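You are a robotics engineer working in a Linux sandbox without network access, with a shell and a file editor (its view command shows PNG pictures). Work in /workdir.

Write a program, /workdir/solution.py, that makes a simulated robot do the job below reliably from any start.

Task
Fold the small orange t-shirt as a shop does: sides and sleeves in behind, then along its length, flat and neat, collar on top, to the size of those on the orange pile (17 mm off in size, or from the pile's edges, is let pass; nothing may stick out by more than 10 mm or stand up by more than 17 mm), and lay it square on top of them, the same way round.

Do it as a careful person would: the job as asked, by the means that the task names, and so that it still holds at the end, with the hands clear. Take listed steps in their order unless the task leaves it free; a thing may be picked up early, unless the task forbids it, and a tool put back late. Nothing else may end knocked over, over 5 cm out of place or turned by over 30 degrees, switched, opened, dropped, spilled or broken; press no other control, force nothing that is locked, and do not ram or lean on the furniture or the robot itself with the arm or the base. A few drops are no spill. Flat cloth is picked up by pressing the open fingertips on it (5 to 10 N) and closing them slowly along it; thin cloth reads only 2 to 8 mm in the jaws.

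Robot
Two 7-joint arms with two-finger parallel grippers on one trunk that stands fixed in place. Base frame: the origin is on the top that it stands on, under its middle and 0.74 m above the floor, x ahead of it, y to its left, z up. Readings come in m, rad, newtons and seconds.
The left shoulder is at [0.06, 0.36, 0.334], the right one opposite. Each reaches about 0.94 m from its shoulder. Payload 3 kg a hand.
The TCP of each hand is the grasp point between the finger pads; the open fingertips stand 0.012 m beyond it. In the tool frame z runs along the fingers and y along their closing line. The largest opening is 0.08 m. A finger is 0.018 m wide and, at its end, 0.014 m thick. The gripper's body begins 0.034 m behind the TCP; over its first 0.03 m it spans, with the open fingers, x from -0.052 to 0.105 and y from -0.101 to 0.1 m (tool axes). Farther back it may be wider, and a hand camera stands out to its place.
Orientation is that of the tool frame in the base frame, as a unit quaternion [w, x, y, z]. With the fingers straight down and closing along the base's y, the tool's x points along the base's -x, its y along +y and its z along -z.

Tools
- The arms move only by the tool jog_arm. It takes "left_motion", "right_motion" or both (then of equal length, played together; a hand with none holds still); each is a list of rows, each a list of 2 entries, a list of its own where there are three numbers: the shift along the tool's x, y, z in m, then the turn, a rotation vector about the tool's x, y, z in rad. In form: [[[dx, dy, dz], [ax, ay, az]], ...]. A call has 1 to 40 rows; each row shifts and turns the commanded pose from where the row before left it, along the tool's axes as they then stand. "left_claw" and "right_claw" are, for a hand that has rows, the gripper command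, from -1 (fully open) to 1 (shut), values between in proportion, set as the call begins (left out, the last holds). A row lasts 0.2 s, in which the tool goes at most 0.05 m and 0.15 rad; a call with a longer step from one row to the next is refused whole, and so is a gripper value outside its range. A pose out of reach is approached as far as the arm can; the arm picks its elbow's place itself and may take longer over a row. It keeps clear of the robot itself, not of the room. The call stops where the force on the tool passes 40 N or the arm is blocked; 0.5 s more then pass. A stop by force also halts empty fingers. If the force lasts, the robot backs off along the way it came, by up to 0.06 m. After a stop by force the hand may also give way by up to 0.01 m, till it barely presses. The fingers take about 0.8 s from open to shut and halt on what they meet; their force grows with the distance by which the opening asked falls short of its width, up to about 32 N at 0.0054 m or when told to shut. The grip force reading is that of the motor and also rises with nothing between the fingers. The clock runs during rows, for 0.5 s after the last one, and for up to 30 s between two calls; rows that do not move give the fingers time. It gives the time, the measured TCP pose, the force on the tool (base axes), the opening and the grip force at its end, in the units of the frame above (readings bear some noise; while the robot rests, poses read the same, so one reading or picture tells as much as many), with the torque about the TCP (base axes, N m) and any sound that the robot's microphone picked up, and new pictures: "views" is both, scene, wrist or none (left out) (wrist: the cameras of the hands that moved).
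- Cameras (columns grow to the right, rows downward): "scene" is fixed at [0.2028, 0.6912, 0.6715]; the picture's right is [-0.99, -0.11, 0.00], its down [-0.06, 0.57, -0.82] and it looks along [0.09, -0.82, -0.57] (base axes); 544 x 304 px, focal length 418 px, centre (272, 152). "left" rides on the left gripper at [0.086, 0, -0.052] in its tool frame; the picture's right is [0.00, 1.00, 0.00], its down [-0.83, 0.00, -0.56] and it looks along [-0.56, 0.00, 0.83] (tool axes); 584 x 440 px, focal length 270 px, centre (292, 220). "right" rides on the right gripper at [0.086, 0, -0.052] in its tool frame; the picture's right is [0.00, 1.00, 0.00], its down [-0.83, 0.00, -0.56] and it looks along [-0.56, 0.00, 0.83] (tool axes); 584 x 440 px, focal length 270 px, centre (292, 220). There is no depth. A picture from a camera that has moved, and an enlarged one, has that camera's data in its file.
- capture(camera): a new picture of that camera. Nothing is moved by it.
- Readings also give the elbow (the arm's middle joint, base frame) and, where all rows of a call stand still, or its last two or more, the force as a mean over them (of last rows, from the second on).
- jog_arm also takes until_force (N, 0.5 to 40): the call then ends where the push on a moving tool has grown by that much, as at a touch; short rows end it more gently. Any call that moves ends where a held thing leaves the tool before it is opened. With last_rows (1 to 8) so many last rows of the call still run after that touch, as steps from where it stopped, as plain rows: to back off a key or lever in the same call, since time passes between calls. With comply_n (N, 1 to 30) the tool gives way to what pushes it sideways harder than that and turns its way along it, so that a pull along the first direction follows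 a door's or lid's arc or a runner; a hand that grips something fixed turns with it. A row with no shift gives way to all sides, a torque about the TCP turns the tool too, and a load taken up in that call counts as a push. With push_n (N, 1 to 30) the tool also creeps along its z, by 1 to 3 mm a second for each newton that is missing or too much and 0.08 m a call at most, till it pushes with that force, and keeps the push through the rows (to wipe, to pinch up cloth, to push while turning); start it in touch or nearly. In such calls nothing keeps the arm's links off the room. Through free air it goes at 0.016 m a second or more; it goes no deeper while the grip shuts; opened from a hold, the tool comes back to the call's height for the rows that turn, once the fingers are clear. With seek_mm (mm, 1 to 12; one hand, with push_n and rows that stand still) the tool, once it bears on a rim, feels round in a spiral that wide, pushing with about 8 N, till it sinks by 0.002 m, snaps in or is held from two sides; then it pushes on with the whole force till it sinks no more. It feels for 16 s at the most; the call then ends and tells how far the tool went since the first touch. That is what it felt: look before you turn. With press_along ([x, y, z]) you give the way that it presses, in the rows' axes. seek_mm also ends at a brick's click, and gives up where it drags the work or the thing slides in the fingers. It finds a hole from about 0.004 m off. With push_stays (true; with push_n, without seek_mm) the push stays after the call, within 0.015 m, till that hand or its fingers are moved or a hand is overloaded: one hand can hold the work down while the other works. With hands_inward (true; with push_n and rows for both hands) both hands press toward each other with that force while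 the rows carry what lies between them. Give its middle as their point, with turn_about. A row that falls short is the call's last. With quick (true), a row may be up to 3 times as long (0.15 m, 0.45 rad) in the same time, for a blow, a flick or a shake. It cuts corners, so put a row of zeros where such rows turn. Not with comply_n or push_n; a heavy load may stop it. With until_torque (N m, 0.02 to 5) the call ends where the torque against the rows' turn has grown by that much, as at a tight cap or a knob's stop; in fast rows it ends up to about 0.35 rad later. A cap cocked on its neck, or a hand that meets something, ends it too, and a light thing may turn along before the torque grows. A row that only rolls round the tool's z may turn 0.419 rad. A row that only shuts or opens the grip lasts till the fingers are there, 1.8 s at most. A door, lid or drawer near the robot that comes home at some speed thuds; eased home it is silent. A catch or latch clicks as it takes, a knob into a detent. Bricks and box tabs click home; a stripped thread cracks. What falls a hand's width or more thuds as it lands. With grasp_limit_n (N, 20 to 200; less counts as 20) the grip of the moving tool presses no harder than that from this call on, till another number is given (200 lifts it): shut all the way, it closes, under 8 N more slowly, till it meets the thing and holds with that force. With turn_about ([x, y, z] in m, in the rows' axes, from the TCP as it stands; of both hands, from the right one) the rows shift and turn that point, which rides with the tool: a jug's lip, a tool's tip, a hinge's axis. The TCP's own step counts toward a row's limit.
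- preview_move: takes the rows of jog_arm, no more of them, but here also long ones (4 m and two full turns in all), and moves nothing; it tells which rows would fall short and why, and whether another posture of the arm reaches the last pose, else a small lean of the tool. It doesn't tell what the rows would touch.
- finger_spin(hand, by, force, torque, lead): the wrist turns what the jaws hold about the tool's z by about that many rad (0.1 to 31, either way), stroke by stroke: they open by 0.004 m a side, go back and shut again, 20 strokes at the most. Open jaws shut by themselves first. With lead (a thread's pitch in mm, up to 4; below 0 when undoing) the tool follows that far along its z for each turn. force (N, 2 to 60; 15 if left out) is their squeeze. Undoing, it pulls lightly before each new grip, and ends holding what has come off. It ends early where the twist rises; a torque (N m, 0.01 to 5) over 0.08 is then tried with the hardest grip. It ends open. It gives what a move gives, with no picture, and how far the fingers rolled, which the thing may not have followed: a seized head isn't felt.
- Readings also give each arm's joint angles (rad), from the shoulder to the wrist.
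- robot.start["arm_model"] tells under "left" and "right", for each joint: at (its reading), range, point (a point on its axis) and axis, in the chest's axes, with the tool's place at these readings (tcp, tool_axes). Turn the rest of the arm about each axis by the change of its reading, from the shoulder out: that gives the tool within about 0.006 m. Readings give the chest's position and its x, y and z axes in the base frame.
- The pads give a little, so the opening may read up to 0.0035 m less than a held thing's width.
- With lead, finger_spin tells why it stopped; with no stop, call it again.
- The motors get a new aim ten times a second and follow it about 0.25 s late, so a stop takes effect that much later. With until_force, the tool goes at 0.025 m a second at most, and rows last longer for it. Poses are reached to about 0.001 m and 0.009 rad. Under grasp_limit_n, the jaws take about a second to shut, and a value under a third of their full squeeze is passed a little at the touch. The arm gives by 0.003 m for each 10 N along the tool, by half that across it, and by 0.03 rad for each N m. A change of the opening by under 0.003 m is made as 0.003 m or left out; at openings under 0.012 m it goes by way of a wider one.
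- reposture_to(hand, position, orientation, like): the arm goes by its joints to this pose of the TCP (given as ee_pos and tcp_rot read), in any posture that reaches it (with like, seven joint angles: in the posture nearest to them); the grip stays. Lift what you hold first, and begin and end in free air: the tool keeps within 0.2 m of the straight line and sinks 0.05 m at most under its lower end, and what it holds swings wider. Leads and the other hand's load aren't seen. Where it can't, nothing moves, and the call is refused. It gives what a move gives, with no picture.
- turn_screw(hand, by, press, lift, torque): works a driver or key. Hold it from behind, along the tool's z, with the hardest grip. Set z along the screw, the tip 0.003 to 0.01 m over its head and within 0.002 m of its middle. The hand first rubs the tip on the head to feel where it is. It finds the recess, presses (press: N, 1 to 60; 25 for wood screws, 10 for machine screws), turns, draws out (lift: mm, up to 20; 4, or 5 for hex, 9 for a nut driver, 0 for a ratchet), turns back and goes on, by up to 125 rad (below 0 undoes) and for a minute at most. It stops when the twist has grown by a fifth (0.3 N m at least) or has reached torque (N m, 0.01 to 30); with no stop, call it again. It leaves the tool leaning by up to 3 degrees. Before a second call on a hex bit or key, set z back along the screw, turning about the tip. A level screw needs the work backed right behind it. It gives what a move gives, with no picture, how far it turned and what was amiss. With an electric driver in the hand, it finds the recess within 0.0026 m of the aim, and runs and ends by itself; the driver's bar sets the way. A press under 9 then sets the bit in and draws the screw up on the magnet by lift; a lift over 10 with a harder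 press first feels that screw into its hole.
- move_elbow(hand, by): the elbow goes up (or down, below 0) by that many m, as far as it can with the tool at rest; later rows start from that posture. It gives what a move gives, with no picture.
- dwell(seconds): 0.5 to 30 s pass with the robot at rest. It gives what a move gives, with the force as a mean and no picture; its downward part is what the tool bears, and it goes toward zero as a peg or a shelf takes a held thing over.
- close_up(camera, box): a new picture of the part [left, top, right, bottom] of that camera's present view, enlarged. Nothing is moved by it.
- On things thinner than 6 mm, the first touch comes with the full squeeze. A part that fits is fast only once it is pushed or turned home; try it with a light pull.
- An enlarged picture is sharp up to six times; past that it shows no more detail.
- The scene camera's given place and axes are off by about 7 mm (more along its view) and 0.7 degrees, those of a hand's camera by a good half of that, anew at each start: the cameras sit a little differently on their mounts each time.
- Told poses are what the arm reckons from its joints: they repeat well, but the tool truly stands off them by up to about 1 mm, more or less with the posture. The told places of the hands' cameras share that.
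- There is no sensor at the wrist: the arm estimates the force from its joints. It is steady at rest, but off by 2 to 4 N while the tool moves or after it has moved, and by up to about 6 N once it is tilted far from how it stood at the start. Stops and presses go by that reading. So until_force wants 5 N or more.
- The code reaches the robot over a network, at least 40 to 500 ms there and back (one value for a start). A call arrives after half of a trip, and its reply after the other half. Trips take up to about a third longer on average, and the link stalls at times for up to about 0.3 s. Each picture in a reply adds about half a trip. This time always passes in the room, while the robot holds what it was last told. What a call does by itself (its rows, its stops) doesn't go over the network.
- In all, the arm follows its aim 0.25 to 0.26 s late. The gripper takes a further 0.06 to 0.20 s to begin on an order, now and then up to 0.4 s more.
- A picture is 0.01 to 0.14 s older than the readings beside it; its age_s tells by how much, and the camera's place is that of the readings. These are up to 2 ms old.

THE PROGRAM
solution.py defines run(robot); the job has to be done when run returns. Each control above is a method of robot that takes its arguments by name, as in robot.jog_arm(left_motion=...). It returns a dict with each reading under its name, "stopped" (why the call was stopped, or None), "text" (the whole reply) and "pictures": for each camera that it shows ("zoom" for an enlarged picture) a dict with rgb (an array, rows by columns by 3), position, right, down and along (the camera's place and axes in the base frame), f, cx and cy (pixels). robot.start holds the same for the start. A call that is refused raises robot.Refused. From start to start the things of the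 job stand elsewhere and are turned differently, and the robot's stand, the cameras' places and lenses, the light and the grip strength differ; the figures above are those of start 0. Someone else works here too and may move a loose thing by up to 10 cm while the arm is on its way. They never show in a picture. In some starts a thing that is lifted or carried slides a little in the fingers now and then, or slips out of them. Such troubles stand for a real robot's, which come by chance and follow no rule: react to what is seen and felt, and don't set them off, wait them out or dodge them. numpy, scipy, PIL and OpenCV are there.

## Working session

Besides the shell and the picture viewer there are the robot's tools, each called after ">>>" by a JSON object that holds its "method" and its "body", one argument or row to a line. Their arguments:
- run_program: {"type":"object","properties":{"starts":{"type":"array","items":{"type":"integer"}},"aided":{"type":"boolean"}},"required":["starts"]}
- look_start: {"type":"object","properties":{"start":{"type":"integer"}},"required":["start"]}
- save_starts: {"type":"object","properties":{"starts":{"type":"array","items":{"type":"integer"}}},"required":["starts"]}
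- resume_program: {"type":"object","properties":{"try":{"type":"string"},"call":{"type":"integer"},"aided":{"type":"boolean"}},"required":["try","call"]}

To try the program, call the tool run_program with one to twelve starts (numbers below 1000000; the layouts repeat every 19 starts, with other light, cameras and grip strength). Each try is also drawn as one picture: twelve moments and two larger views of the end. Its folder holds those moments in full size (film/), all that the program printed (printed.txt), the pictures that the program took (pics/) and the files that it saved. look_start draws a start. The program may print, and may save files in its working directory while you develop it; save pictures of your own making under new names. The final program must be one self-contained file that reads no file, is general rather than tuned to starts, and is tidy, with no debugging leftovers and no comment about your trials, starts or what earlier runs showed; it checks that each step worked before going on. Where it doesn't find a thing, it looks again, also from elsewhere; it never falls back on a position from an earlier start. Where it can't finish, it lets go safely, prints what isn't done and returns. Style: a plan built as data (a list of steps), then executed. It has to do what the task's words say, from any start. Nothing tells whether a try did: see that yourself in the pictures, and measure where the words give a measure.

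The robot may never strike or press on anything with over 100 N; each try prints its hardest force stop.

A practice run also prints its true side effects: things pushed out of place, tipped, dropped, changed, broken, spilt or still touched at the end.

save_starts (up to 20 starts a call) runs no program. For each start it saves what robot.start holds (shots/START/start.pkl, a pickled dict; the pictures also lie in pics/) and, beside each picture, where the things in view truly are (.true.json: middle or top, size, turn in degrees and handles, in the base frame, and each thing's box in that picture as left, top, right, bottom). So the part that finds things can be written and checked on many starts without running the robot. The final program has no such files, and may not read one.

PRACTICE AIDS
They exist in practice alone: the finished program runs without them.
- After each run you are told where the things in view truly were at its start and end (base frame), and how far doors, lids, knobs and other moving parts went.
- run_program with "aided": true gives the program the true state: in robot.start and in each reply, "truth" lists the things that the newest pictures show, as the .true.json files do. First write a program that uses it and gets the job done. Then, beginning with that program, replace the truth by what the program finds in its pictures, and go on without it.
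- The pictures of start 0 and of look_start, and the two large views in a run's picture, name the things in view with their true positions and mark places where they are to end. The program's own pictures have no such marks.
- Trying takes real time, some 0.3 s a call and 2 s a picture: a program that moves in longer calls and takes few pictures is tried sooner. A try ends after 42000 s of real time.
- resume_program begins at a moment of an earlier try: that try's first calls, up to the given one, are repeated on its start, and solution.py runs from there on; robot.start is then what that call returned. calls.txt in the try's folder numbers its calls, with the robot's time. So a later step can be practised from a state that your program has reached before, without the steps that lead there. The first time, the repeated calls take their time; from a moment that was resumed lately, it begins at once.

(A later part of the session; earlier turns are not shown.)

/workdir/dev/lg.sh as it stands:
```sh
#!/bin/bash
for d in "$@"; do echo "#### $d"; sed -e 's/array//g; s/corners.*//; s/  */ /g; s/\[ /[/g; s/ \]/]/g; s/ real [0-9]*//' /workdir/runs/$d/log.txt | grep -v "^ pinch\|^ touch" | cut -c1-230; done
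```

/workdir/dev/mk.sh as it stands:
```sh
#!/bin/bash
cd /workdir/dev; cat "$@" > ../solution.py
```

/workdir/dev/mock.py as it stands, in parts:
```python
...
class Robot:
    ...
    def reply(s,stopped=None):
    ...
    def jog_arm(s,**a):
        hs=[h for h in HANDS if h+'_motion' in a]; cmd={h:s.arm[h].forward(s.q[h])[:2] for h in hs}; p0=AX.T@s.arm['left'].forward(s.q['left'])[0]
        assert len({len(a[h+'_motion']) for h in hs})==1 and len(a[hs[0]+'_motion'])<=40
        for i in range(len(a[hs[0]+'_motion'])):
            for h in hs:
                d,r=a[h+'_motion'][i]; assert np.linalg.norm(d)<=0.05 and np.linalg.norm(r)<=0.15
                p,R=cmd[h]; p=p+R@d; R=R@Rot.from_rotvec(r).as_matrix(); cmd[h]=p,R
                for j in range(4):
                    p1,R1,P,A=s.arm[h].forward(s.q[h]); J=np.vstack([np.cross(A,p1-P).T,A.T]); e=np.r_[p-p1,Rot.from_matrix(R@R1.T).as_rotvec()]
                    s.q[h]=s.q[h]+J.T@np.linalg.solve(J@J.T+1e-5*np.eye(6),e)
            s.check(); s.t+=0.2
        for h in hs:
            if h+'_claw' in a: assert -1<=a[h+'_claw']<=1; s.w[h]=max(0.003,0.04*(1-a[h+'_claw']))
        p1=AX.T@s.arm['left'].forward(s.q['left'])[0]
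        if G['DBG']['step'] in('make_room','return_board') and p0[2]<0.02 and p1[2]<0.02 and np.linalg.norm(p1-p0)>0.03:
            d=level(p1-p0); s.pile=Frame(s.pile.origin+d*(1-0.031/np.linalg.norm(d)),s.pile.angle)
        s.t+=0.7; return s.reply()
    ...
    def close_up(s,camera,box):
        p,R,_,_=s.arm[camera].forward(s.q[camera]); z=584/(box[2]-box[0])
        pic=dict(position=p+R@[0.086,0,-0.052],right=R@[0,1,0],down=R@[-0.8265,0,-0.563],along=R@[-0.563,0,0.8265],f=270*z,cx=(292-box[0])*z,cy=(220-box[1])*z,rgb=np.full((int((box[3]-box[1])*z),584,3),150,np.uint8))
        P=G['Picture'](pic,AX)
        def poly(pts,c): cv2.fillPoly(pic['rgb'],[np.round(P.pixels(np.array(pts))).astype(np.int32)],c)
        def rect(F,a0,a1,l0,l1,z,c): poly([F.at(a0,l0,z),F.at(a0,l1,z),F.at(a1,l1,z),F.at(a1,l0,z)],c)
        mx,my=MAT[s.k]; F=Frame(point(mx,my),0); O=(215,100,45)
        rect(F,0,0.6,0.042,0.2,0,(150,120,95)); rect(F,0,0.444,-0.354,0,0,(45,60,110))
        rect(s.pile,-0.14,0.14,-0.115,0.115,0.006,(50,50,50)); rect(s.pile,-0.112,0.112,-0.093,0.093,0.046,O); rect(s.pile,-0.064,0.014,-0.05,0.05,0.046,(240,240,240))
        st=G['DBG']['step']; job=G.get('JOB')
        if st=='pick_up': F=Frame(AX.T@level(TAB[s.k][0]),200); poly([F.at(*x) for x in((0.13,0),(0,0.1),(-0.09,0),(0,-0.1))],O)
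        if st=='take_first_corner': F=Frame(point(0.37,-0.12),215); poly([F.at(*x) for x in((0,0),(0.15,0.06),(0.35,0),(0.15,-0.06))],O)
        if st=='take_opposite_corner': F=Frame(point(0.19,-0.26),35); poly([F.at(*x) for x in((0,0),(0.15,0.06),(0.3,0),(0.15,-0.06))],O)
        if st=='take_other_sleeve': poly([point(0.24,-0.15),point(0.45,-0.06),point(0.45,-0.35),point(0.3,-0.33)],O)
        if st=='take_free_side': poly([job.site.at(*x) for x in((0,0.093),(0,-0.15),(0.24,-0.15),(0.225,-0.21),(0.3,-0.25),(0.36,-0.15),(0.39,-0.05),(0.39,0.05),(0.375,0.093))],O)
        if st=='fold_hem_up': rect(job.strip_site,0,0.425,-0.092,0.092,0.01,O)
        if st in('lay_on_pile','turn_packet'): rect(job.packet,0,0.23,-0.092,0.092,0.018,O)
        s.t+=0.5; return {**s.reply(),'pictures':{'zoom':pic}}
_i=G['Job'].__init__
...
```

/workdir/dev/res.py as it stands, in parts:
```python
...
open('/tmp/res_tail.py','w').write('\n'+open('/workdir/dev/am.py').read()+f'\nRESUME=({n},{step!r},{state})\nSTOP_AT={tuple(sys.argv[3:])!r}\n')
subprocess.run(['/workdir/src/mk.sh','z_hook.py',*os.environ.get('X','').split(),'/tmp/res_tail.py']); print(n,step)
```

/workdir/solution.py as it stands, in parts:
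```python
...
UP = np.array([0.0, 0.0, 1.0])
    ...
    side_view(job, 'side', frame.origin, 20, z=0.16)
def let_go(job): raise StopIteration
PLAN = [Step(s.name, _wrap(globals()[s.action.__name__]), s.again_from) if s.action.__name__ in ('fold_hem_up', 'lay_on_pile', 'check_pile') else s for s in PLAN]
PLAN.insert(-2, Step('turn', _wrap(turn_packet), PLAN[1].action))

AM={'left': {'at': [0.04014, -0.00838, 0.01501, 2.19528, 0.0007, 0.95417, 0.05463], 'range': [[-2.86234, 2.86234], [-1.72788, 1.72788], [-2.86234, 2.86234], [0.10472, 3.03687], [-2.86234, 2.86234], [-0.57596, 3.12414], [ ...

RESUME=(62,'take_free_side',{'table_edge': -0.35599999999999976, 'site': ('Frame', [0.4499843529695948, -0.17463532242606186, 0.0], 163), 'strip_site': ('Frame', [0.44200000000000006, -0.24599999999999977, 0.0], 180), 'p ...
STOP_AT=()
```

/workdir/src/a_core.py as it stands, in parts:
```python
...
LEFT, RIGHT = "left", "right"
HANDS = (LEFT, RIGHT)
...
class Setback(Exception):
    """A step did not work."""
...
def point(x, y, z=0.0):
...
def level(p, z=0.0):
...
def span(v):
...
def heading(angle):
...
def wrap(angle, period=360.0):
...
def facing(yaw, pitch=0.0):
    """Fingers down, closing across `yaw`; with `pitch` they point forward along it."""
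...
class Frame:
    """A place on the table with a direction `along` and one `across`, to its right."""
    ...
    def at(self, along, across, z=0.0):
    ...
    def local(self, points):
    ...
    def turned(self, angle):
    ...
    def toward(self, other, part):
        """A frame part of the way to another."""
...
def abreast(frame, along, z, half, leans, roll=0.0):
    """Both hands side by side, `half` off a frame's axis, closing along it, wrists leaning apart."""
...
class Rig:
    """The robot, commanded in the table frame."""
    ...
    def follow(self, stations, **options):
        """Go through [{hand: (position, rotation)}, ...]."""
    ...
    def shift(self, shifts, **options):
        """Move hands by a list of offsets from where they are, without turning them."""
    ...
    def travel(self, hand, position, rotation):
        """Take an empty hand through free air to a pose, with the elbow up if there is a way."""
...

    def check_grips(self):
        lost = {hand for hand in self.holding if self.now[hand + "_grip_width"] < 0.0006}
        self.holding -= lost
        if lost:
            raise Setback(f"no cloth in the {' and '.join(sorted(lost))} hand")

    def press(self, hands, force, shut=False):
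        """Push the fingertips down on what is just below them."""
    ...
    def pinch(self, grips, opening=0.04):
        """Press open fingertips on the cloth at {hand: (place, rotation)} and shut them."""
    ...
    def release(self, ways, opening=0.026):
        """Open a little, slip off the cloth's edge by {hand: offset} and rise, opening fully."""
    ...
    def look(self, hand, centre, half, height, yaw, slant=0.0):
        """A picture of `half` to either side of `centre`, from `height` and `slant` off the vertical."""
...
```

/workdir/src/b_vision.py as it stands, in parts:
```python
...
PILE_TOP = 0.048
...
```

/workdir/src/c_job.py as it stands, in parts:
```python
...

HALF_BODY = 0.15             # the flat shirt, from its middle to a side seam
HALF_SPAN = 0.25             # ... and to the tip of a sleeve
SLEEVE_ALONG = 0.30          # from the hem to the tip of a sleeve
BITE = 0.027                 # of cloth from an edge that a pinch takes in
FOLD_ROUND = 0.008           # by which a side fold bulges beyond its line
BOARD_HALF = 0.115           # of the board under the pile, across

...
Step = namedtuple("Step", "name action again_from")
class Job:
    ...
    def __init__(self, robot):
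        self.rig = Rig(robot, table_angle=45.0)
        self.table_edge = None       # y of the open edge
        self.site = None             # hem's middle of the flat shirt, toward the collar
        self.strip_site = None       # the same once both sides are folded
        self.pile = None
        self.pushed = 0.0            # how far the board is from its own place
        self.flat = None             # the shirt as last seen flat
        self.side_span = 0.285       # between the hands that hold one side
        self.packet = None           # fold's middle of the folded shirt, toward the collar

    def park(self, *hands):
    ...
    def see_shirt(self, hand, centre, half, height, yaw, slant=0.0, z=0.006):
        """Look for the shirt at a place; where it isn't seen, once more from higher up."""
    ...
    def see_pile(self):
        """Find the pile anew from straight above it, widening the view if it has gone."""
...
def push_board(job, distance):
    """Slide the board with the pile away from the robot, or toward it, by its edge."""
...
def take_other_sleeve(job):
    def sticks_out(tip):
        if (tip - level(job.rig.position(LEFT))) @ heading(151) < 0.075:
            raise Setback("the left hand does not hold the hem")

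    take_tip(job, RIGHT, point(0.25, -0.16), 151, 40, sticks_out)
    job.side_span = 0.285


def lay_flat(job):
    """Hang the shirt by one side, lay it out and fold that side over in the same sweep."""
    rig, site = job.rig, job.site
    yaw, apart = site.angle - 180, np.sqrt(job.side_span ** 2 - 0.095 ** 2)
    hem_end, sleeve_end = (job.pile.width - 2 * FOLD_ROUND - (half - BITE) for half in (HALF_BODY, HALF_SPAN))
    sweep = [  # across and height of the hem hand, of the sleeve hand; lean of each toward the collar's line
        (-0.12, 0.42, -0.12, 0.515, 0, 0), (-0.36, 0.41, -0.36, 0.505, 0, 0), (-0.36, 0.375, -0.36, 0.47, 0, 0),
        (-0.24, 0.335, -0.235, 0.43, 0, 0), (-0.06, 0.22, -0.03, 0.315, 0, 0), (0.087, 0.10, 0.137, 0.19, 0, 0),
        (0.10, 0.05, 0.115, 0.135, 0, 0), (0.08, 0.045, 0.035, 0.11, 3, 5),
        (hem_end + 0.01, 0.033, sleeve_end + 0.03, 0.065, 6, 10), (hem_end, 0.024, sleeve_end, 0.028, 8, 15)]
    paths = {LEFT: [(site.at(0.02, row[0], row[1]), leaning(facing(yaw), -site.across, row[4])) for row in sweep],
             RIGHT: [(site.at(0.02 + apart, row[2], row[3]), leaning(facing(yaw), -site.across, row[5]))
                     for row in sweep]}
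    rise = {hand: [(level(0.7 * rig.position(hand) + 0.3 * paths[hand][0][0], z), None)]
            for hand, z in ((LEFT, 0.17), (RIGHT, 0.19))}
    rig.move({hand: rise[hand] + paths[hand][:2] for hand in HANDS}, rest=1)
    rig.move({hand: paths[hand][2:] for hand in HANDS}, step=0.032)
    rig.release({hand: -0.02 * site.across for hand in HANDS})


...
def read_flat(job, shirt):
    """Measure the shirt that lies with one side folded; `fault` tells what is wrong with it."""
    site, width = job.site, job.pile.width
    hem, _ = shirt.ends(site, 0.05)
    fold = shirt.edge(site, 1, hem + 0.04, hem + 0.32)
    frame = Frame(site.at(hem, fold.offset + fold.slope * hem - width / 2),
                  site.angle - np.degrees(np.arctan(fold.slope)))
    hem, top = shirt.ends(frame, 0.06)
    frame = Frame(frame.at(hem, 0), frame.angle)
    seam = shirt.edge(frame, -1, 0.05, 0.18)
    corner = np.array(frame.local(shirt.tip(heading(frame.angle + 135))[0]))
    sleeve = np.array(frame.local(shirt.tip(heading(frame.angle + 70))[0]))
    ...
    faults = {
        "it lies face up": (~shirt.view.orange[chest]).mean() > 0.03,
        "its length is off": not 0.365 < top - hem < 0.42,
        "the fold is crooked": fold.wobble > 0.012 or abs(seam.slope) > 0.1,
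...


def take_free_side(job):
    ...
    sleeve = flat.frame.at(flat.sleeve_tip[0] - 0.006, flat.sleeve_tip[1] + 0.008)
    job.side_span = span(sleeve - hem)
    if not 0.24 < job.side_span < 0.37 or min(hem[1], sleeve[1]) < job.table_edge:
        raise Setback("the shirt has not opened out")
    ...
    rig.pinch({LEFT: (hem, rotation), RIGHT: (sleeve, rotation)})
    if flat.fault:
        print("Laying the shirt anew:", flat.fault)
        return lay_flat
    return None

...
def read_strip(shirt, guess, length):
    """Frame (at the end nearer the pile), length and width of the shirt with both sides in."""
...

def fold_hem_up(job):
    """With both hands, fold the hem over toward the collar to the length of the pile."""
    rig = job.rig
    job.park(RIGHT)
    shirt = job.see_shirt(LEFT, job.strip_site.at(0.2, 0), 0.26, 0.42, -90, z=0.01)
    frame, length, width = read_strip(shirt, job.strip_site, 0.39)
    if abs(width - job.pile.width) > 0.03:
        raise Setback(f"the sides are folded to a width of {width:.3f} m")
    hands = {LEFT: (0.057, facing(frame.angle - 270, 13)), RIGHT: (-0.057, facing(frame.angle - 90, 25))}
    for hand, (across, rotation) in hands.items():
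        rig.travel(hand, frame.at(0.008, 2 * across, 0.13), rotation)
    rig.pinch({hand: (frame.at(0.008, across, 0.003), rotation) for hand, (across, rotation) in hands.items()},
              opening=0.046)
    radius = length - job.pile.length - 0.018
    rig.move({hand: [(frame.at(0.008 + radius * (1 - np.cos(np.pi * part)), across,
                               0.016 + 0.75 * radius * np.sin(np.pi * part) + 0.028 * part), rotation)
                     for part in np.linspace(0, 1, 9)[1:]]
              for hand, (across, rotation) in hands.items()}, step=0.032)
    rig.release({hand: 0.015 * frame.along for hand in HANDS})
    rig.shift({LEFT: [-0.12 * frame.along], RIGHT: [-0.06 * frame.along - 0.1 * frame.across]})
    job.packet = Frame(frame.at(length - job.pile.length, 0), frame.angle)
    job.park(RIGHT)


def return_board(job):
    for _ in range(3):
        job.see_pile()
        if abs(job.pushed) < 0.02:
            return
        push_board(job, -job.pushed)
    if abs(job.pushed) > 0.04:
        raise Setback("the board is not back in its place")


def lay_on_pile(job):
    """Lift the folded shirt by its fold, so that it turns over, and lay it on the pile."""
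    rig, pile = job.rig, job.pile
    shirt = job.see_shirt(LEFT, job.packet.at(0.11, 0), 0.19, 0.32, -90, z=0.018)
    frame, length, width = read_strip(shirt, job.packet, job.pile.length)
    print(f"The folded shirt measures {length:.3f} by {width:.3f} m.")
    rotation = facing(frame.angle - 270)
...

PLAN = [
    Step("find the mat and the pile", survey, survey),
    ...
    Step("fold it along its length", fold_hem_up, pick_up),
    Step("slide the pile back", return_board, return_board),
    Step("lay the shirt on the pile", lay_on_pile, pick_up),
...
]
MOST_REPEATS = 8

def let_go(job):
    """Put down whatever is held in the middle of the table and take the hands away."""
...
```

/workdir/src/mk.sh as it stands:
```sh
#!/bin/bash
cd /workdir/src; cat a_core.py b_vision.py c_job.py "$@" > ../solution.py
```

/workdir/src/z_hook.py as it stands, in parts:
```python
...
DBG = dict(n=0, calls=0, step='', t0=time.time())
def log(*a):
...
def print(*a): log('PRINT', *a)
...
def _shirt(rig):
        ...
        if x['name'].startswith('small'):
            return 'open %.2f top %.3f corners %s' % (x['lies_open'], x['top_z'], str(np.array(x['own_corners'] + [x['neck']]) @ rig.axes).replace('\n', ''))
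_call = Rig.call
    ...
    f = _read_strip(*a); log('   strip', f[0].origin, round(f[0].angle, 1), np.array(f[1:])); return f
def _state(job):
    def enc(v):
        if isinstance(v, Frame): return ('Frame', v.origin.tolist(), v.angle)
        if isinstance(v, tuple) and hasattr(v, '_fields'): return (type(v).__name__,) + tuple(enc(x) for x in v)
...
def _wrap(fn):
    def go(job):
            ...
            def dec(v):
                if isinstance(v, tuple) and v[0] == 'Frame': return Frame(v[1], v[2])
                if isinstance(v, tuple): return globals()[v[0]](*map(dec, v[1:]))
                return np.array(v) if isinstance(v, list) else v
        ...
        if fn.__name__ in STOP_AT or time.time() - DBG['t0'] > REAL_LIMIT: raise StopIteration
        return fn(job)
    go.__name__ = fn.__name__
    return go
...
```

View /tmp/v.png

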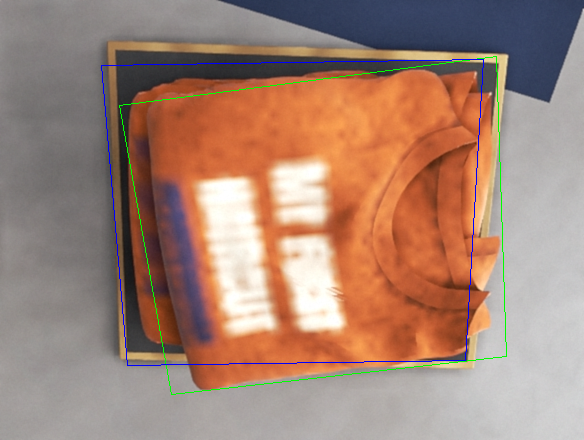

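```bash
cd /workdir/src; python3 - <<'EOF'
c=open('c_job.py').read()
def cut(a,b): return c[c.index(a):c.index(b)]
c=c.replace('''HALF_BODY = 0.15             # the flat shirt, from its middle to a side seam
HALF_SPAN = 0.25             # ... and to the tip of a sleeve
SLEEVE_ALONG = 0.30          # from the hem to the tip of a sleeve
BITE = 0.027                 # of cloth from an edge that a pinch takes in
FOLD_ROUND = 0.008           # by which a side fold bulges beyond its line
''','''LENGTH = 0.425               # the flat shirt, from hem to collar
HALF_BODY = 0.155            # ... from its middle to a side seam
HALF_SPAN = 0.25             # ... and to the tip of a sleeve
SLEEVE_ALONG = 0.315         # from the hem to the tip of a sleeve
BITE = 0.027                 # of cloth from an edge that a pinch takes in
FOLD_ROUND = 0.009           # by which a side fold bulges beyond its line
FOLD_ROLL = 0.016            # by which the collar's half shortens when the folded shirt is turned over
PILE_X = 0.58                # where both hands reach the pile
''')
c=c.replace("        self.side_span = 0.285       # between the hands that hold one side\n","        self.true_grip = False       # whether it was laid out from the very corners of one side\n")
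c=c.replace("    job.side_span = 0.285\n","    job.true_grip = False\n")
c=c.replace("yaw, apart = site.angle - 180, np.sqrt(job.side_span ** 2 - 0.095 ** 2)","yaw, apart = site.angle - 180, SLEEVE_ALONG - 0.018")
c=c.replace("not 0.365 < top - hem < 0.42","abs(top - hem - LENGTH) > 0.025")
c=c.replace('''    job.side_span = span(sleeve - hem)
    if not 0.24 < job.side_span < 0.37 or''','''    if not 0.24 < span(sleeve - hem) < 0.37 or''')
c=c.replace('''    if flat.fault:
        print("Laying the shirt anew:", flat.fault)
        return lay_flat
    return None''','''    if flat.fault or not job.true_grip:
        print("Laying the shirt anew:", flat.fault or "to smooth it")
        job.true_grip = True
        return lay_flat
    return None''')
c=c.replace(cut("def fold_hem_up(job):","PLAN = ["),'''def fold_hem_up(job):
    """With both hands, fold the hem over toward the collar to the length of the pile."""
    rig = job.rig
    job.park(RIGHT)
    shirt = job.see_shirt(LEFT, job.strip_site.at(0.2, 0), 0.26, 0.42, -90, z=0.01)
    frame, length, width = read_strip(shirt, job.strip_site, LENGTH)
    if abs(width - job.pile.width) > 0.025:
        raise Setback(f"the sides are folded to a width of {width:.3f} m")
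    leans = (11, 22)
    rig.approach(abreast(frame, 0.004, 0.13, 0.11, leans))
    rig.pinch(abreast(frame, 0.004, 0.003, 0.062, leans))
    fold = length - job.pile.length - FOLD_ROLL
    radius = fold - 0.01
    rig.follow([abreast(frame, fold - radius * np.cos(np.pi * part) - 0.035 * part,
                        0.016 + 0.72 * radius * np.sin(np.pi * part) + 0.026 * part, 0.062, leans)
                for part in np.linspace(0, 1, 9)[1:]], step=0.032)
    rig.release({hand: 0.012 * frame.along for hand in HANDS})
    rig.shift({LEFT: [-0.1 * frame.along - 0.02 * frame.across], RIGHT: [-0.1 * frame.across]})
    job.packet = Frame(frame.at(fold, 0), frame.angle)
    job.park(RIGHT)


def see_packet(job):
    """Frame (at its fold) and length of the folded shirt on the mat."""
    shirt = job.see_shirt(LEFT, job.packet.at(0.12, 0), 0.19, 0.32, -90, z=0.015)
    frame, length, width = read_strip(shirt, job.packet, job.pile.length)
    if abs(length - job.pile.length - FOLD_ROLL) > 0.03 or abs(width - job.pile.width) > 0.03:
        raise Setback(f"the folded shirt measures {length:.3f} by {width:.3f} m")
    return frame, length


def slide(job, start, goal, top, leans):
    """Press the spread fingers of both hands on the folded shirt and slide it to another frame."""
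    rig = job.rig
    rig.approach(abreast(start, 0, top + 0.09, 0.09, leans[0]))
    rig.follow([abreast(start, 0, top + 0.012, 0.065, leans[0])], step=0.02)
    rig.press(HANDS, 3)
    heights = {hand: rig.position(hand)[2] for hand in HANDS}
    parts = np.linspace(0, 1, 4 + int(abs(wrap(goal.angle - start.angle)) / 10))[1:]
    stations = [abreast(start.toward(goal, part), 0, 0, 0.065, np.dot((1 - part, part), leans)) for part in parts]
    rig.follow([{hand: (level(place, heights[hand]), rotation) for hand, (place, rotation) in poses.items()}
                for poses in stations], step=0.015, push_n=3)
    rig.follow([abreast(goal, 0, top + 0.05, 0.065, leans[1]), abreast(goal, 0, top + 0.12, 0.1, leans[1])])
    job.park(RIGHT)


def turn_packet(job):
    """Turn the folded shirt on the mat, so that it lies beside the pile, end for end."""
    frame, length = see_packet(job)
    middle = Frame(frame.at(length / 2 - 0.015, 0), frame.angle - 90)
    goal = Frame(point(0.245, -0.19), 180)
    slide(job, middle, goal, 0.025, ((26, 0), (10, 26)))
    job.packet = Frame(goal.turned(90).at(0.015 - length / 2, 0), 270)


def fetch_board(job):
    """Bring the pile to where both hands reach it."""
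    for _ in range(3):
        frame = job.see_pile().frame
        if abs(frame.origin[0] - PILE_X) < 0.025:
            return
        push_board(job, (PILE_X - frame.origin[0]) / frame.across[0])
    raise Setback("the pile did not come within reach")


def lay_on_pile(job):
    """Lift the folded shirt by both shoulders, so that it turns over, and lay it on the pile."""
    rig, pile = job.rig, job.pile.frame
    frame, length = see_packet(job)
    collar, half, leans = Frame(frame.at(length, 0), frame.angle + 180), 0.074, (15, 12)
    rig.approach(abreast(collar, 0.049, 0.14, half + 0.03, leans, -8))
    rig.pinch(abreast(collar, 0.049, 0.006, half, leans, -8), opening=0.064)
    lift = [(0.06, 0.08), (0.1, 0.16), (0.15, 0.22), (0.17, 0.29)]
    fold = -job.pile.length / 2 - 0.012
    rig.follow([abreast(collar, along, z, half, leans) for along, z in lift]
               + [abreast(pile, fold, 0.29, half, leans)], step=0.03, rest=3)
    sweep = [(0.0, 0.25, 0), (0.04, 0.23, 0), (0.1, 0.19, 3), (0.145, 0.145, 6), (0.168, 0.11, 10), (0.178, 0.085, 12)]
    rig.follow([abreast(pile, fold + along, z, half, leans, roll) for along, z, roll in sweep], step=0.02)
    rig.release({hand: 0.025 * pile.along for hand in HANDS}, opening=0.036)
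    rig.shift({RIGHT: [point(-0.15, -0.1)]})
    job.park(RIGHT)


def square_up(job):
    """Look at the shirt on the pile and slide it until its edges lie over the pile's."""
    pile = job.pile.frame
    for _ in range(4):
        laid = find_laid(job.rig.look(LEFT, pile.origin, 0.2, 0.34, pile.angle - 90), job.pile)
        if span(laid.origin - pile.origin) + 0.002 * abs(wrap(laid.angle - pile.angle)) < 0.009:
            return
        slide(job, laid, pile, PILE_TOP + 0.03, ((14, 22), (14, 22)))
    raise Setback("the shirt does not lie square on the pile")


def return_board(job):
    for _ in range(3):
        if abs(job.pushed) < 0.025:
            break
        job.see_pile()
        push_board(job, -job.pushed)
    if abs(job.pushed) > 0.04:
        raise Setback("the board is not back in its place")
    job.park(LEFT)


''')
c=c.replace(cut('    Step("slide the pile back", return_board','MOST_REPEATS ='),'''    Step("turn the folded shirt", turn_packet, pick_up),
    Step("bring the pile within reach", fetch_board, fetch_board),
    Step("lay the shirt on the pile", lay_on_pile, pick_up),
    Step("square it up", square_up, square_up),
    Step("slide the pile back", return_board, return_board),
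]
''')
open('c_job.py','w').write(c)
a=open('a_core.py').read()
a=a.replace('''    def check_grips(self):''','''    def approach(self, poses):
        for hand, (position, rotation) in poses.items():
            self.travel(hand, position, rotation)

    def check_grips(self):''')
open('a_core.py','w').write(a)
z=open('z_hook.py').read()
z=z.replace("        if isinstance(v, Frame): return ('Frame'","        if isinstance(v, Picture): return None\n        if isinstance(v, Frame): return ('Frame'")
z=z.replace("if isinstance(v, tuple): return globals()[v[0]](*map(dec, v[1:]))","if isinstance(v, tuple): return globals()[v[0]](*(list(map(dec, v[1:])) + [None])[:len(globals()[v[0]]._fields)])")
z=z.replace("def _state(job):","""_find_laid = find_laid
def find_laid(picture, pile):
    f = _find_laid(picture, pile); log('   laid', np.array(pile.frame.local(f.origin)), round(f.angle - pile.frame.angle), 'pile', pile.frame.origin, round(pile.frame.angle), np.array(pile[1:3])); return f
def snap(job, name, cam='scene', box=None):
    DBG['n'] += 1; rig = job.rig
    r = _call(rig, 'capture', camera=cam) if box is None else _call(rig, 'close_up', camera=cam, box=box); DBG['calls'] += 1
    pickle.dump(dict(pic=next(iter(r['pictures'].values())), truth=r.get('truth'), axes=rig.axes), open('%02d_%s.pkl' % (DBG['n'], name), 'wb')); log('   snap', name, _shirt(rig))
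def side_view(job):
    R = facing(20, 35); cam = level(job.pile.frame.origin, 0.16) - 0.27 * heading(20)
    try: job.park(LEFT); job.rig.travel(RIGHT, cam - R @ Rig.CAMERA, R); snap(job, 'side', RIGHT, [120, 90, 464, 350]); job.park(RIGHT)
    except Setback as e: log('   side view failed', e)
def _state(job):""")
z=z.replace("        return fn(job)\n","        if fn.__name__ == 'return_board' and job.packet is not None: side_view(job)\n        return fn(job)\n")
z=z.replace("return 'open %.2f top %.3f corners %s' % (x['lies_open'], x['top_z'],","return 'open %.2f top %.3f corners %s' % (x['lies_open'], x['top_z'],")
open('z_hook.py','w').write(z)
m=open('../dev/mock.py').read()
m=m.replace("in('make_room','return_board')","in('make_room','return_board','fetch_board')")
m=m.replace("rect(job.packet,0,0.23,","rect(job.packet,0,0.24,").replace("(0.39,-0.05),(0.39,0.05),(0.375,0.093)","(0.425,-0.05),(0.425,0.05),(0.40,0.093)").replace("(0.3,-0.25),(0.36,-0.15)","(0.315,-0.25),(0.38,-0.15)")
m=m.replace("        s.t+=0.5; return {**s.reply()","        if st=='square_up' and not getattr(s,'nudged',0): s.nudged=1; rect(Frame(s.pile.at(0.015,0.015),s.pile.angle+6),-0.112,0.112,-0.093,0.093,0.06,O)\n        s.t+=0.5; return {**s.reply()")
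m=m.replace("0.093,0.046,O)","0.093,0.032,O)")
open('../dev/mock.py','w').write(m)
EOF
./mk.sh z_hook.py; cd ..; python3 dev/mock.py 0 2 3 5 9 15 18
```

```text
0 t=393
    ('lay_flat', 'rpole') (0.007, 72, [0.2, 0.05, 0.19], [1.04, 0.19, 0.44, 2.25, -0.12, 0.72, 1.08])
    ('fold_hem_up', 'arms') (0.012, 94, [0.44, -0.3, 0.07], [0.67, 0.7, 0.04, 1.75, 0.51, 0.8, -2.04])
    ('turn_packet', 'arms') (0.009, 108, [0.09, -0.24, 0.04], [0.97, 0.18, -0.0, 2.93, 0.01, 0.08, 0.17])
    ('turn_packet', 'llim') (-0.116, 111, [0.25, -0.09, 0.15], [0.09, 0.33, 1.03, 2.43, 2.66, -0.69, -2.44])
    ('fetch_board', 'llim') (-0.116, 113, [0.25, -0.09, 0.15], [0.09, 0.33, 1.03, 2.43, 2.66, -0.69, -2.44])
    ('lay_on_pile', 'rlim') (-0.519, 132, [0.17, -0.15, 0.29], [3.38, 0.74, -2.21, 2.67, 0.69, 0.86, -0.14])
    ('lay_on_pile', 'rpole') (-0.023, 135, [0.49, -0.02, 0.09], [1.76, 1.09, -0.77, 1.39, 0.58, 0.77, -0.02])
PRINT Laying the shirt anew: to smooth it
2 t=370
    ('fold_hem_up', 'arms') (0.012, 248, [0.42, -0.35, 0.07], [0.59, 0.66, 0.04, 1.82, 0.51, 0.8, -2.12])
    ('turn_packet', 'arms') (0.003, 262, [0.07, -0.29, 0.04], [0.81, 0.14, -0.0, 2.95, 0.0, 0.2, 0.02])
    ('turn_packet', 'llim') (-0.104, 265, [0.25, -0.09, 0.15], [0.15, 0.3, 0.95, 2.42, 2.72, -0.68, -2.49])
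    ('fetch_board', 'llim') (-0.104, 267, [0.25, -0.09, 0.15], [0.15, 0.3, 0.95, 2.42, 2.72, -0.68, -2.49])
    ('lay_on_pile', 'rlim') (-0.519, 286, [0.17, -0.15, 0.29], [3.38, 0.74, -2.21, 2.67, 0.69, 0.86, -0.14])
    ('lay_on_pile', 'rpole') (-0.017, 291, [0.48, -0.09, 0.21], [1.87, 0.89, -0.98, 1.53, 0.5, 0.95, 0.49])
PRINT Laying the shirt anew: to smooth it
3 t=367
    ('fold_hem_up', 'arms') (0.012, 412, [0.42, -0.35, 0.07], [0.59, 0.66, 0.04, 1.82, 0.51, 0.8, -2.12])
    ('turn_packet', 'arms') (0.003, 426, [0.07, -0.29, 0.04], [0.81, 0.14, -0.0, 2.96, 0.0, 0.2, 0.02])
    ('turn_packet', 'llim') (-0.105, 429, [0.25, -0.09, 0.15], [0.14, 0.3, 0.96, 2.42, 2.71, -0.68, -2.49])
    ('fetch_board', 'llim') (-0.105, 431, [0.25, -0.09, 0.15], [0.14, 0.3, 0.96, 2.42, 2.71, -0.68, -2.49])
    ('lay_on_pile', 'rlim') (-0.889, 453, [0.52, -0.17, 0.09], [3.75, -0.96, -2.61, 1.41, -0.92, 0.92, 0.86])
PRINT Laying the shirt anew: to smooth it
5 t=371
    ('fold_hem_up', 'arms') (0.012, 556, [0.42, -0.35, 0.07], [0.59, 0.66, 0.04, 1.82, 0.51, 0.8, -2.12])
    ('turn_packet', 'arms') (0.003, 570, [0.07, -0.29, 0.04], [0.81, 0.15, -0.0, 2.95, 0.0, 0.21, 0.02])
    ('turn_packet', 'llim') (-0.103, 574, [0.25, -0.09, 0.15], [0.15, 0.3, 0.95, 2.42, 2.72, -0.68, -2.49])
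    ('fetch_board', 'llim') (-0.103, 575, [0.25, -0.09, 0.15], [0.15, 0.3, 0.95, 2.42, 2.72, -0.68, -2.49])
    ('lay_on_pile', 'rlim') (-0.586, 597, [0.48, -0.3, 0.09], [3.45, -0.79, -2.62, 1.75, -0.94, 0.57, 0.28])
PRINT Laying the shirt anew: to smooth it
9 t=393
    ('fold_hem_up', 'arms') (0.012, 720, [0.42, -0.35, 0.07], [0.59, 0.66, 0.04, 1.82, 0.51, 0.8, -2.12])
    ('turn_packet', 'arms') (-0.001, 734, [0.07, -0.29, 0.04], [0.81, 0.14, -0.0, 2.93, 0.0, 0.28, 0.02])
    ('turn_packet', 'llim') (-0.105, 738, [0.25, -0.09, 0.15], [0.14, 0.3, 0.96, 2.42, 2.71, -0.68, -2.49])
    ('fetch_board', 'llim') (-0.105, 739, [0.25, -0.09, 0.15], [0.14, 0.3, 0.96, 2.42, 2.71, -0.68, -2.49])
    ('lay_on_pile', 'rlim') (-0.679, 761, [0.48, -0.19, 0.09], [3.54, -0.83, -2.53, 1.73, -1.02, 0.62, 0.32])
PRINT Laying the shirt anew: to smooth it
15 t=368
    ('lay_flat', 'rpole') (0.006, 852, [0.2, 0.05, 0.19], [1.05, 0.2, 0.44, 2.24, -0.13, 0.73, 1.09])
    ('fold_hem_up', 'arms') (0.012, 874, [0.44, -0.3, 0.07], [0.68, 0.7, 0.04, 1.74, 0.52, 0.8, -2.03])
    ('turn_packet', 'arms') (0.01, 890, [0.1, -0.24, 0.04], [0.94, 0.2, 0.0, 2.92, -0.06, 0.04, 0.08])
    ('turn_packet', 'llim') (-0.112, 891, [0.25, -0.09, 0.15], [0.1, 0.32, 1.01, 2.43, 2.68, -0.69, -2.45])
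    ('fetch_board', 'llim') (-0.112, 893, [0.25, -0.09, 0.15], [0.1, 0.32, 1.01, 2.43, 2.68, -0.69, -2.45])
    ('lay_on_pile', 'rlim') (-0.907, 915, [0.48, -0.09, 0.09], [3.77, -0.9, -2.56, 1.57, -0.99, 0.76, 0.55])
PRINT Laying the shirt anew: to smooth it
18 t=396
    ('fold_hem_up', 'arms') (0.012, 1038, [0.42, -0.35, 0.07], [0.59, 0.66, 0.04, 1.82, 0.51, 0.8, -2.12])
    ('turn_packet', 'arms') (-0.001, 1052, [0.07, -0.29, 0.04], [0.81, 0.14, -0.0, 2.93, 0.0, 0.28, 0.02])
    ('turn_packet', 'llim') (-0.105, 1056, [0.25, -0.09, 0.15], [0.14, 0.3, 0.96, 2.42, 2.71, -0.68, -2.49])
    ('fetch_board', 'llim') (-0.105, 1057, [0.25, -0.09, 0.15], [0.14, 0.3, 0.96, 2.42, 2.71, -0.68, -2.49])
    ('lay_on_pile', 'rlim') (-0.519, 1076, [0.17, -0.15, 0.29], [3.38, 0.74, -2.21, 2.67, 0.69, 0.86, -0.14])
    ('lay_on_pile', 'rpole') (-0.015, 1079, [0.49, -0.07, 0.09], [1.75, 1.06, -0.79, 1.49, 0.63, 0.71, -0.13])
PRINT Laying the shirt anew: to smooth it
```

```bash
cd /workdir; python3 - <<'EOF'
c=open('src/c_job.py').read()
c=c.replace("goal = Frame(point(0.245, -0.19), 180)\n    slide(job, middle, goal, 0.025, ((26, 0), (10, 26)))","goal = Frame(point(0.245, -0.195), 180)\n    slide(job, middle, goal, 0.025, ((27, 0), (6, 27)))")
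c=c.replace("rig.follow([abreast(goal, 0, top + 0.05, 0.065, leans[1]), abreast(goal, 0, top + 0.12, 0.1, leans[1])])","rig.shift({LEFT: [0.04 * UP, 0.1 * UP], RIGHT: [0.04 * UP, 0.1 * UP - 0.07 * goal.across]})")
c=c.replace("""    lift = [(0.06, 0.08), (0.1, 0.16), (0.15, 0.22), (0.17, 0.29)]
""","""    lift = [(0.06, 0.08), (0.1, 0.16), (0.14, 0.215)]
""").replace("""               + [abreast(pile, fold, 0.29, half, leans)], step=0.03, rest=3)""","""               + [abreast(Frame(collar.at(0.14, 0.07), collar.angle), 0, 0.28, half, leans),
                  abreast(pile, fold, 0.29, half, leans)], step=0.03, rest=3)""")
open('src/c_job.py','w').write(c)
EOF
src/mk.sh z_hook.py; python3 dev/mock.py 0 3; python3 dev/res.py 022_start0 62; sed -i 's/0.2163420021533966, 0.17947614192962646/0.228, 0.188/' solution.py; tail -2 solution.py | cut -c1-600
```

```text
0 t=393
    ('lay_flat', 'rpole') (0.007, 72, [0.2, 0.05, 0.19], [1.04, 0.19, 0.44, 2.25, -0.12, 0.72, 1.08])
    ('fold_hem_up', 'arms') (0.012, 94, [0.44, -0.3, 0.07], [0.67, 0.7, 0.04, 1.75, 0.51, 0.8, -2.04])
    ('turn_packet', 'arms') (0.01, 108, [0.09, -0.24, 0.04], [0.97, 0.18, -0.0, 2.93, 0.01, 0.08, 0.17])
    ('lay_on_pile', 'rlim') (-1.061, 135, [0.49, -0.02, 0.09], [3.92, -1.0, -2.57, 1.36, -0.96, 0.91, 0.72])
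PRINT Laying the shirt anew: to smooth it
3 t=367
    ('fold_hem_up', 'arms') (0.012, 258, [0.42, -0.35, 0.07], [0.59, 0.66, 0.04, 1.82, 0.51, 0.8, -2.12])
    ('turn_packet', 'arms') (0.004, 273, [0.07, -0.29, 0.04], [0.81, 0.14, -0.0, 2.96, 0.0, 0.2, 0.02])
    ('turn_packet', 'llim') (0.012, 275, [0.25, -0.13, 0.14], [-0.08, 0.37, 1.22, 2.47, 2.38, -0.56, -2.17])
    ('fetch_board', 'llim') (0.012, 277, [0.25, -0.13, 0.14], [-0.08, 0.37, 1.22, 2.47, 2.38, -0.56, -2.17])
    ('lay_on_pile', 'rlim') (-0.892, 299, [0.52, -0.17, 0.09], [3.75, -0.95, -2.61, 1.41, -0.91, 0.92, 0.86])
PRINT Laying the shirt anew: to smooth it
62 take_free_side
RESUME=(62,'take_free_side',{'table_edge': -0.35599999999999976, 'site': ('Frame', [0.4499843529695948, -0.17463532242606186, 0.0], 163), 'strip_site': ('Frame', [0.44200000000000006, -0.24599999999999977, 0.0], 180), 'pile': ('Pile', ('Frame', [0.6752942800521851, -0.07717637717723846, 0.0], 104.03646945953369), 0.228, 0.188), 'pushed': 0.14472466162604697, 'flat': None, 'side_span': 0.285, 'packet': None, 'holding': []})
STOP_AT=()
```

>>> {"method": "resume_program", "body": {
  "try": "022_start0",
  "call": 62,
  "aided": true
}}

```text
start 0: the program ran to its end; ended at 507 s after 189 calls; force stops 0; side effects: kt board was pushed out of place; picture: runs/025_start0/film.png
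truly, at the start (base frame, m): small orange t-shirt middle [0.178, 0.033, 0.022], its own corners (two of the hem, then the upper outer ends) [[0.227, 0.007, 0.003], [0.171, 0.033, 0.002], [0.208, 0.097, 0.001], [0.114, -0.072, 0.002]], the middle of its top edge [0.122, 0.048, 0.002], 22% lying open; folded orange t-shirt middle [0.448, 0.304, 0.037], turned 57.0 degrees; folded orange t-shirt middle [0.432, 0.303, 0.016], turned 54.0 degrees; shirt board middle [0.441, 0.303, 0.003], turned 55.0 degrees
truly, at the end (base frame, m): small orange t-shirt middle [0.361, 0.159, 0.025], its own corners (two of the hem, then the upper outer ends) [[0.276, 0.025, 0.002], [0.448, 0.141, 0.005], [0.43, 0.17, 0.024], [0.286, 0.139, 0.001]], the middle of its top edge [0.321, 0.224, 0.048], 23% lying open; folded orange t-shirt middle [0.526, 0.426, 0.037], turned 59.0 degrees; folded orange t-shirt middle [0.51, 0.425, 0.016], turned 56.0 degrees; shirt board middle [0.519, 0.425, 0.003], turned 57.0 degrees
```

```bash
cd /workdir; dev/lg.sh 025_start0 | head -70; python3 dev/v2.py 4 450 $(ls runs/025_start0/*.pkl | head -12)
```

```text
#### 025_start0
STEP take_free_side call 62 t=121
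 pic 01_take_free_side open 0.77 top 0.031 
 flat [0.468 -0.184 0.] 165.8 [0. -0.149] [0.325 -0.255] 
PRINT Laying the shirt anew: to smooth it
STEP lay_flat call 71 t=136 ('l', 0.003) ('r', 0.0025)
STEP take_free_side call 76 t=157
 pic 02_take_free_side open 0.70 top 0.042 
 flat [0.457 -0.181 0.] 165.1 [-0.001 -0.155] [0.304 -0.253] it lies face up, its length is off
PRINT Laying the shirt anew: it lies face up, its length is off
STEP lay_flat call 85 t=172 ('l', 0.003) ('r', 0.0025)
 note 87 jog_arm ['stopped in row 23 (left hand): the arm was blocked (arm near the other arm); the commanded pose is now the measured one']
PRINT Could not lay it flat and fold one side in: the arm was stopped: stopped in row 23 (left hand): the arm was blocked (arm near the other arm); the commanded pose is now the measured one.
STEP pick_up call 93 t=194
 pic 03_pick_up open 0.50 top 0.063 
STEP make_room call 100 t=208 ('r', 0.0035)
STEP draw_out_right call 100 t=208 ('r', 0.0035)
STEP take_first_corner call 107 t=222
 pic 04_take_first_corner open 0.32 top 0.058 
STEP draw_out_left call 113 t=230 ('l', 0.0027)
STEP take_opposite_corner call 116 t=237 ('l', 0.0025)
 pic 05_take_opposite_corner open 0.28 top 0.202 
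PRINT Could not take the opposite corner: the left hand does not hold a corner.
STEP pick_up call 125 t=252
 pic 06_pick_up open 0.24 top 0.081 
STEP make_room call 132 t=265 ('r', 0.002)
STEP draw_out_right call 132 t=265 ('r', 0.002)
STEP take_first_corner call 139 t=279
 pic 07_take_first_corner open 0.33 top 0.067 
STEP draw_out_left call 145 t=287 ('l', 0.003)
STEP take_opposite_corner call 148 t=295 ('l', 0.0027)
 pic 08_take_opposite_corner open 0.31 top 0.197 
STEP lay_doubled call 154 t=307 ('l', 0.0027) ('r', 0.0035)
STEP take_other_sleeve call 161 t=323 ('l', 0.0027)
 pic 09_take_other_sleeve open 0.52 top 0.116 
STEP lay_flat call 167 t=330 ('l', 0.0027) ('r', 0.0025)
STEP take_free_side call 172 t=346
 pic 10_take_free_side open 0.63 top 0.043 
 flat [0.466 -0.207 0.] 160.7 [0.013 -0.067] [0.252 -0.236] it lies face up, the fold is crooked, the fold is off its line, the sleeve is not spread
PRINT Laying the shirt anew: it lies face up, the fold is crooked, the fold is off its line, the sleeve is not spread
STEP lay_flat call 181 t=361 ('l', 0.0035) ('r', 0.003)
STEP take_free_side call 186 t=378
 pic 11_take_free_side open 0.65 top 0.035 
 flat [0.468 -0.185 0.] 164.8 [0.009 -0.133] [0.296 -0.229] its length is off, the fold is off its line
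PRINT Laying the shirt anew: its length is off, the fold is off its line
STEP lay_flat call 195 t=393 ('l', 0.003) ('r', 0.0025)
STEP take_free_side call 200 t=409
 pic 12_take_free_side open 0.72 top 0.044 
 flat [0.456 -0.184 0.] 165.2 [0.004 -0.147] [0.31 -0.256] it lies face up, its length is off
PRINT Laying the shirt anew: it lies face up, its length is off
STEP lay_flat call 209 t=424 ('l', 0.003) ('r', 0.0025)
 note 211 jog_arm ['stopped in row 22 (left hand): the arm was blocked (arm near the other arm); the commanded pose is now the measured one']
PRINT Could not lay it flat and fold one side in: the arm was stopped: stopped in row 22 (left hand): the arm was blocked (arm near the other arm); the commanded pose is now the measured one.
STEP pick_up call 217 t=446
 pic 13_pick_up open 0.49 top 0.071 
STEP make_room call 224 t=460 ('r', 0.0032)
STEP draw_out_right call 224 t=460 ('r', 0.0032)
STEP take_first_corner call 231 t=475
 pic 14_take_first_corner open 0.28 top 0.065 
STEP draw_out_left call 237 t=482 ('l', 0.0045)
STEP take_opposite_corner call 240 t=490 ('l', 0.0043)
 pic 15_take_opposite_corner open 0.28 top 0.207 
PRINT Could not take the opposite corner: the left hand does not hold a corner.
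PRINT Not done: take the opposite corner; lay it down doubled; take the other sleeve; lay it flat and fold one side in; take the other side; fold the other side in; fold it along its length; turn the folded shirt; bring the pile w
END
```

View /tmp/v.png

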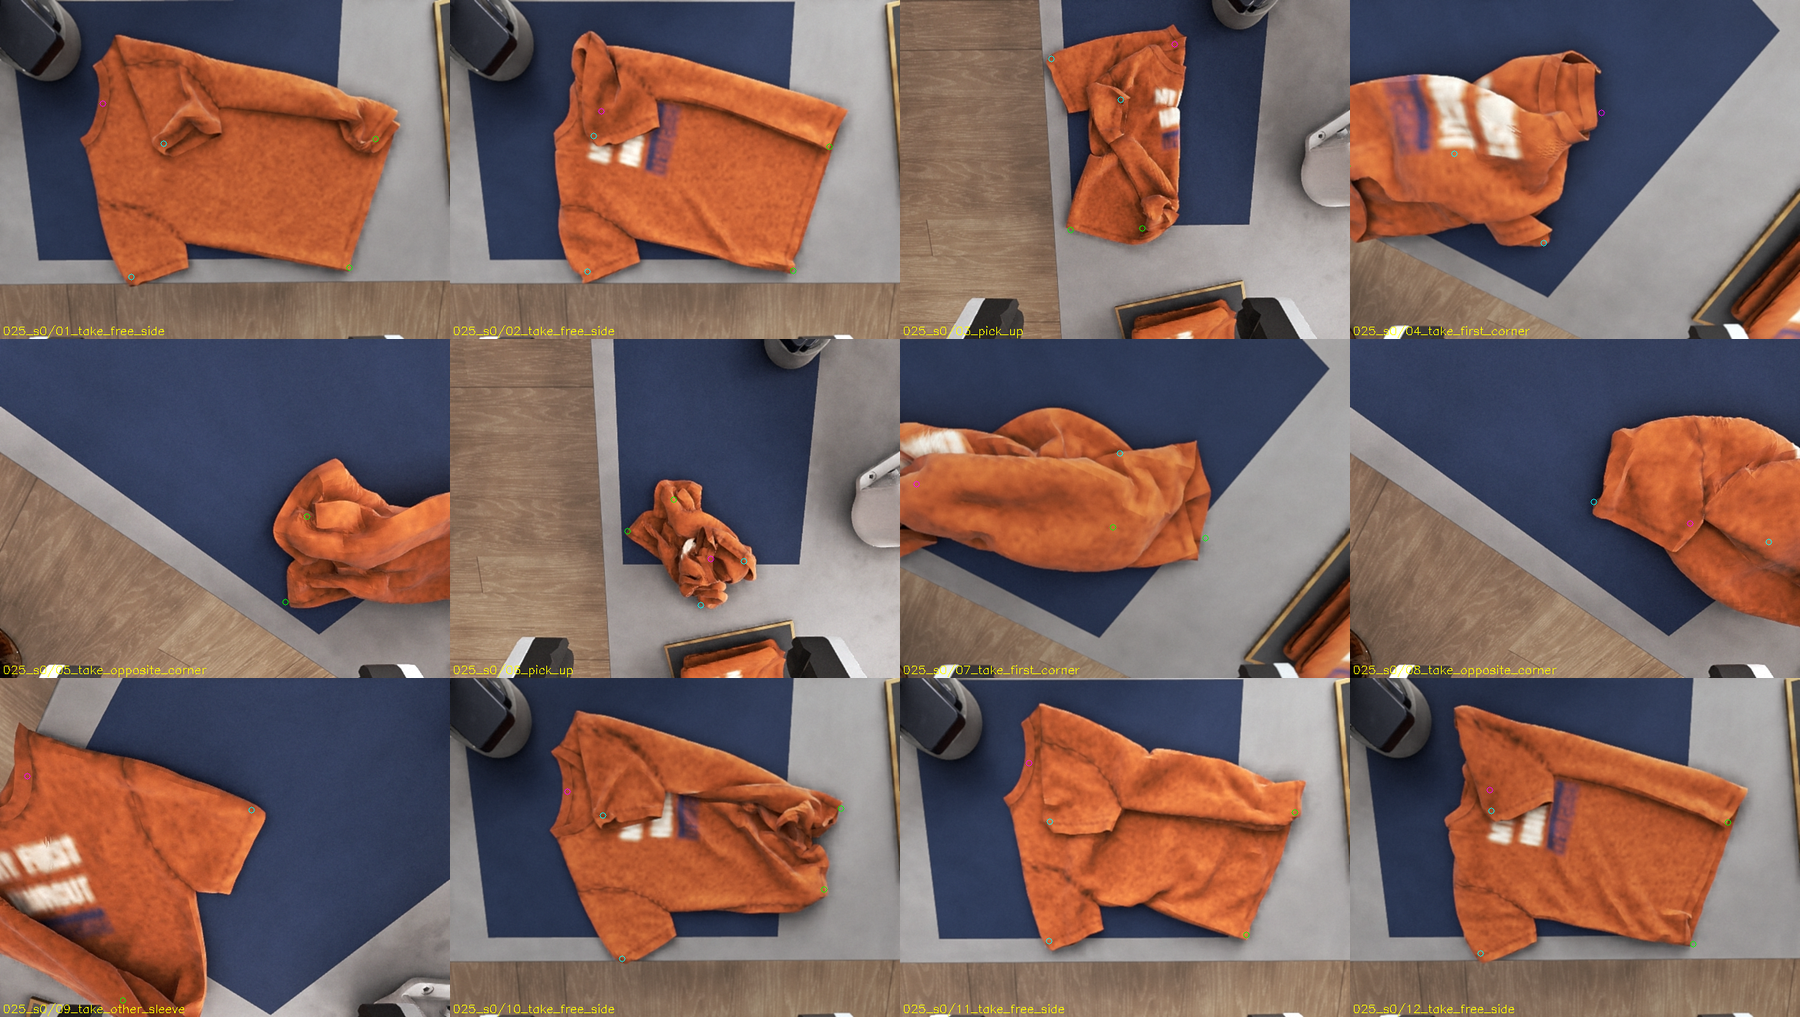

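```bash
cd /workdir; python3 - <<'EOF'
c=open('src/c_job.py').read()
c=c.replace("""(-0.06, 0.22, -0.03, 0.315, 0, 0), (0.087, 0.10, 0.137, 0.19, 0, 0),
        (0.10, 0.05, 0.115, 0.135, 0, 0), (0.08, 0.045, 0.035, 0.11, 3, 5),""","""(-0.06, 0.22, -0.04, 0.315, 0, 0), (0.07, 0.11, 0.095, 0.205, 0, 6),
        (0.095, 0.052, 0.095, 0.145, 0, 6), (0.08, 0.045, 0.035, 0.115, 3, 7),""")
open('src/c_job.py','w').write(c)
open('src/t_stop.py','w').write("\ndef let_go(job): raise StopIteration\nMOST_REPEATS = 3\n")
EOF
X=t_stop.py python3 dev/res.py 022_start0 62; sed -i 's/0.2163420021533966, 0.17947614192962646/0.228, 0.188/' solution.py
```

```text
62 take_free_side
```

>>> {"method": "resume_program", "body": {
  "try": "022_start0",
  "call": 62,
  "aided": true
}}

```text
start 0: the program ran to its end; ended at 158 s after 17 calls; force stops 0; side effects: kt board was pushed out of place; picture: runs/026_start0/film.png
truly, at the start (base frame, m): small orange t-shirt middle [0.178, 0.033, 0.022], its own corners (two of the hem, then the upper outer ends) [[0.227, 0.007, 0.003], [0.171, 0.033, 0.002], [0.208, 0.097, 0.001], [0.114, -0.072, 0.002]], the middle of its top edge [0.122, 0.048, 0.002], 22% lying open; folded orange t-shirt middle [0.448, 0.304, 0.037], turned 57.0 degrees; folded orange t-shirt middle [0.432, 0.303, 0.016], turned 54.0 degrees; shirt board middle [0.441, 0.303, 0.003], turned 55.0 degrees
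truly, at the end (base frame, m): small orange t-shirt middle [0.287, 0.05, 0.006], its own corners (two of the hem, then the upper outer ends) [[0.542, 0.052, 0.007], [0.423, 0.228, 0.006], [0.177, -0.007, 0.018], [0.328, -0.178, 0.003]], the middle of its top edge [0.163, 0.006, 0.002], 73% lying open
```

```bash
cd /workdir; d=$(ls runs | tail -1); dev/lg.sh $d | head -70; python3 dev/v2.py 4 450 $(ls runs/$d/*.pkl | grep -v "board" | head -12)
```

```text
#### 026_start0
STEP take_free_side call 62 t=121
 pic 01_take_free_side open 0.77 top 0.031 
 flat [0.468 -0.185 0.] 165.7 [0. -0.148] [0.324 -0.257] 
PRINT Laying the shirt anew: to smooth it
STEP lay_flat call 71 t=136 ('l', 0.003) ('r', 0.0025)
STEP take_free_side call 76 t=152
 pic 02_take_free_side open 0.73 top 0.043 
 flat [0.46 -0.188 0.] 166.1 [0.003 -0.168] [0.302 -0.265] it lies face up, its length is off
PRINT Could not take the other side: the shirt has not opened out.
STOPPED
END
```

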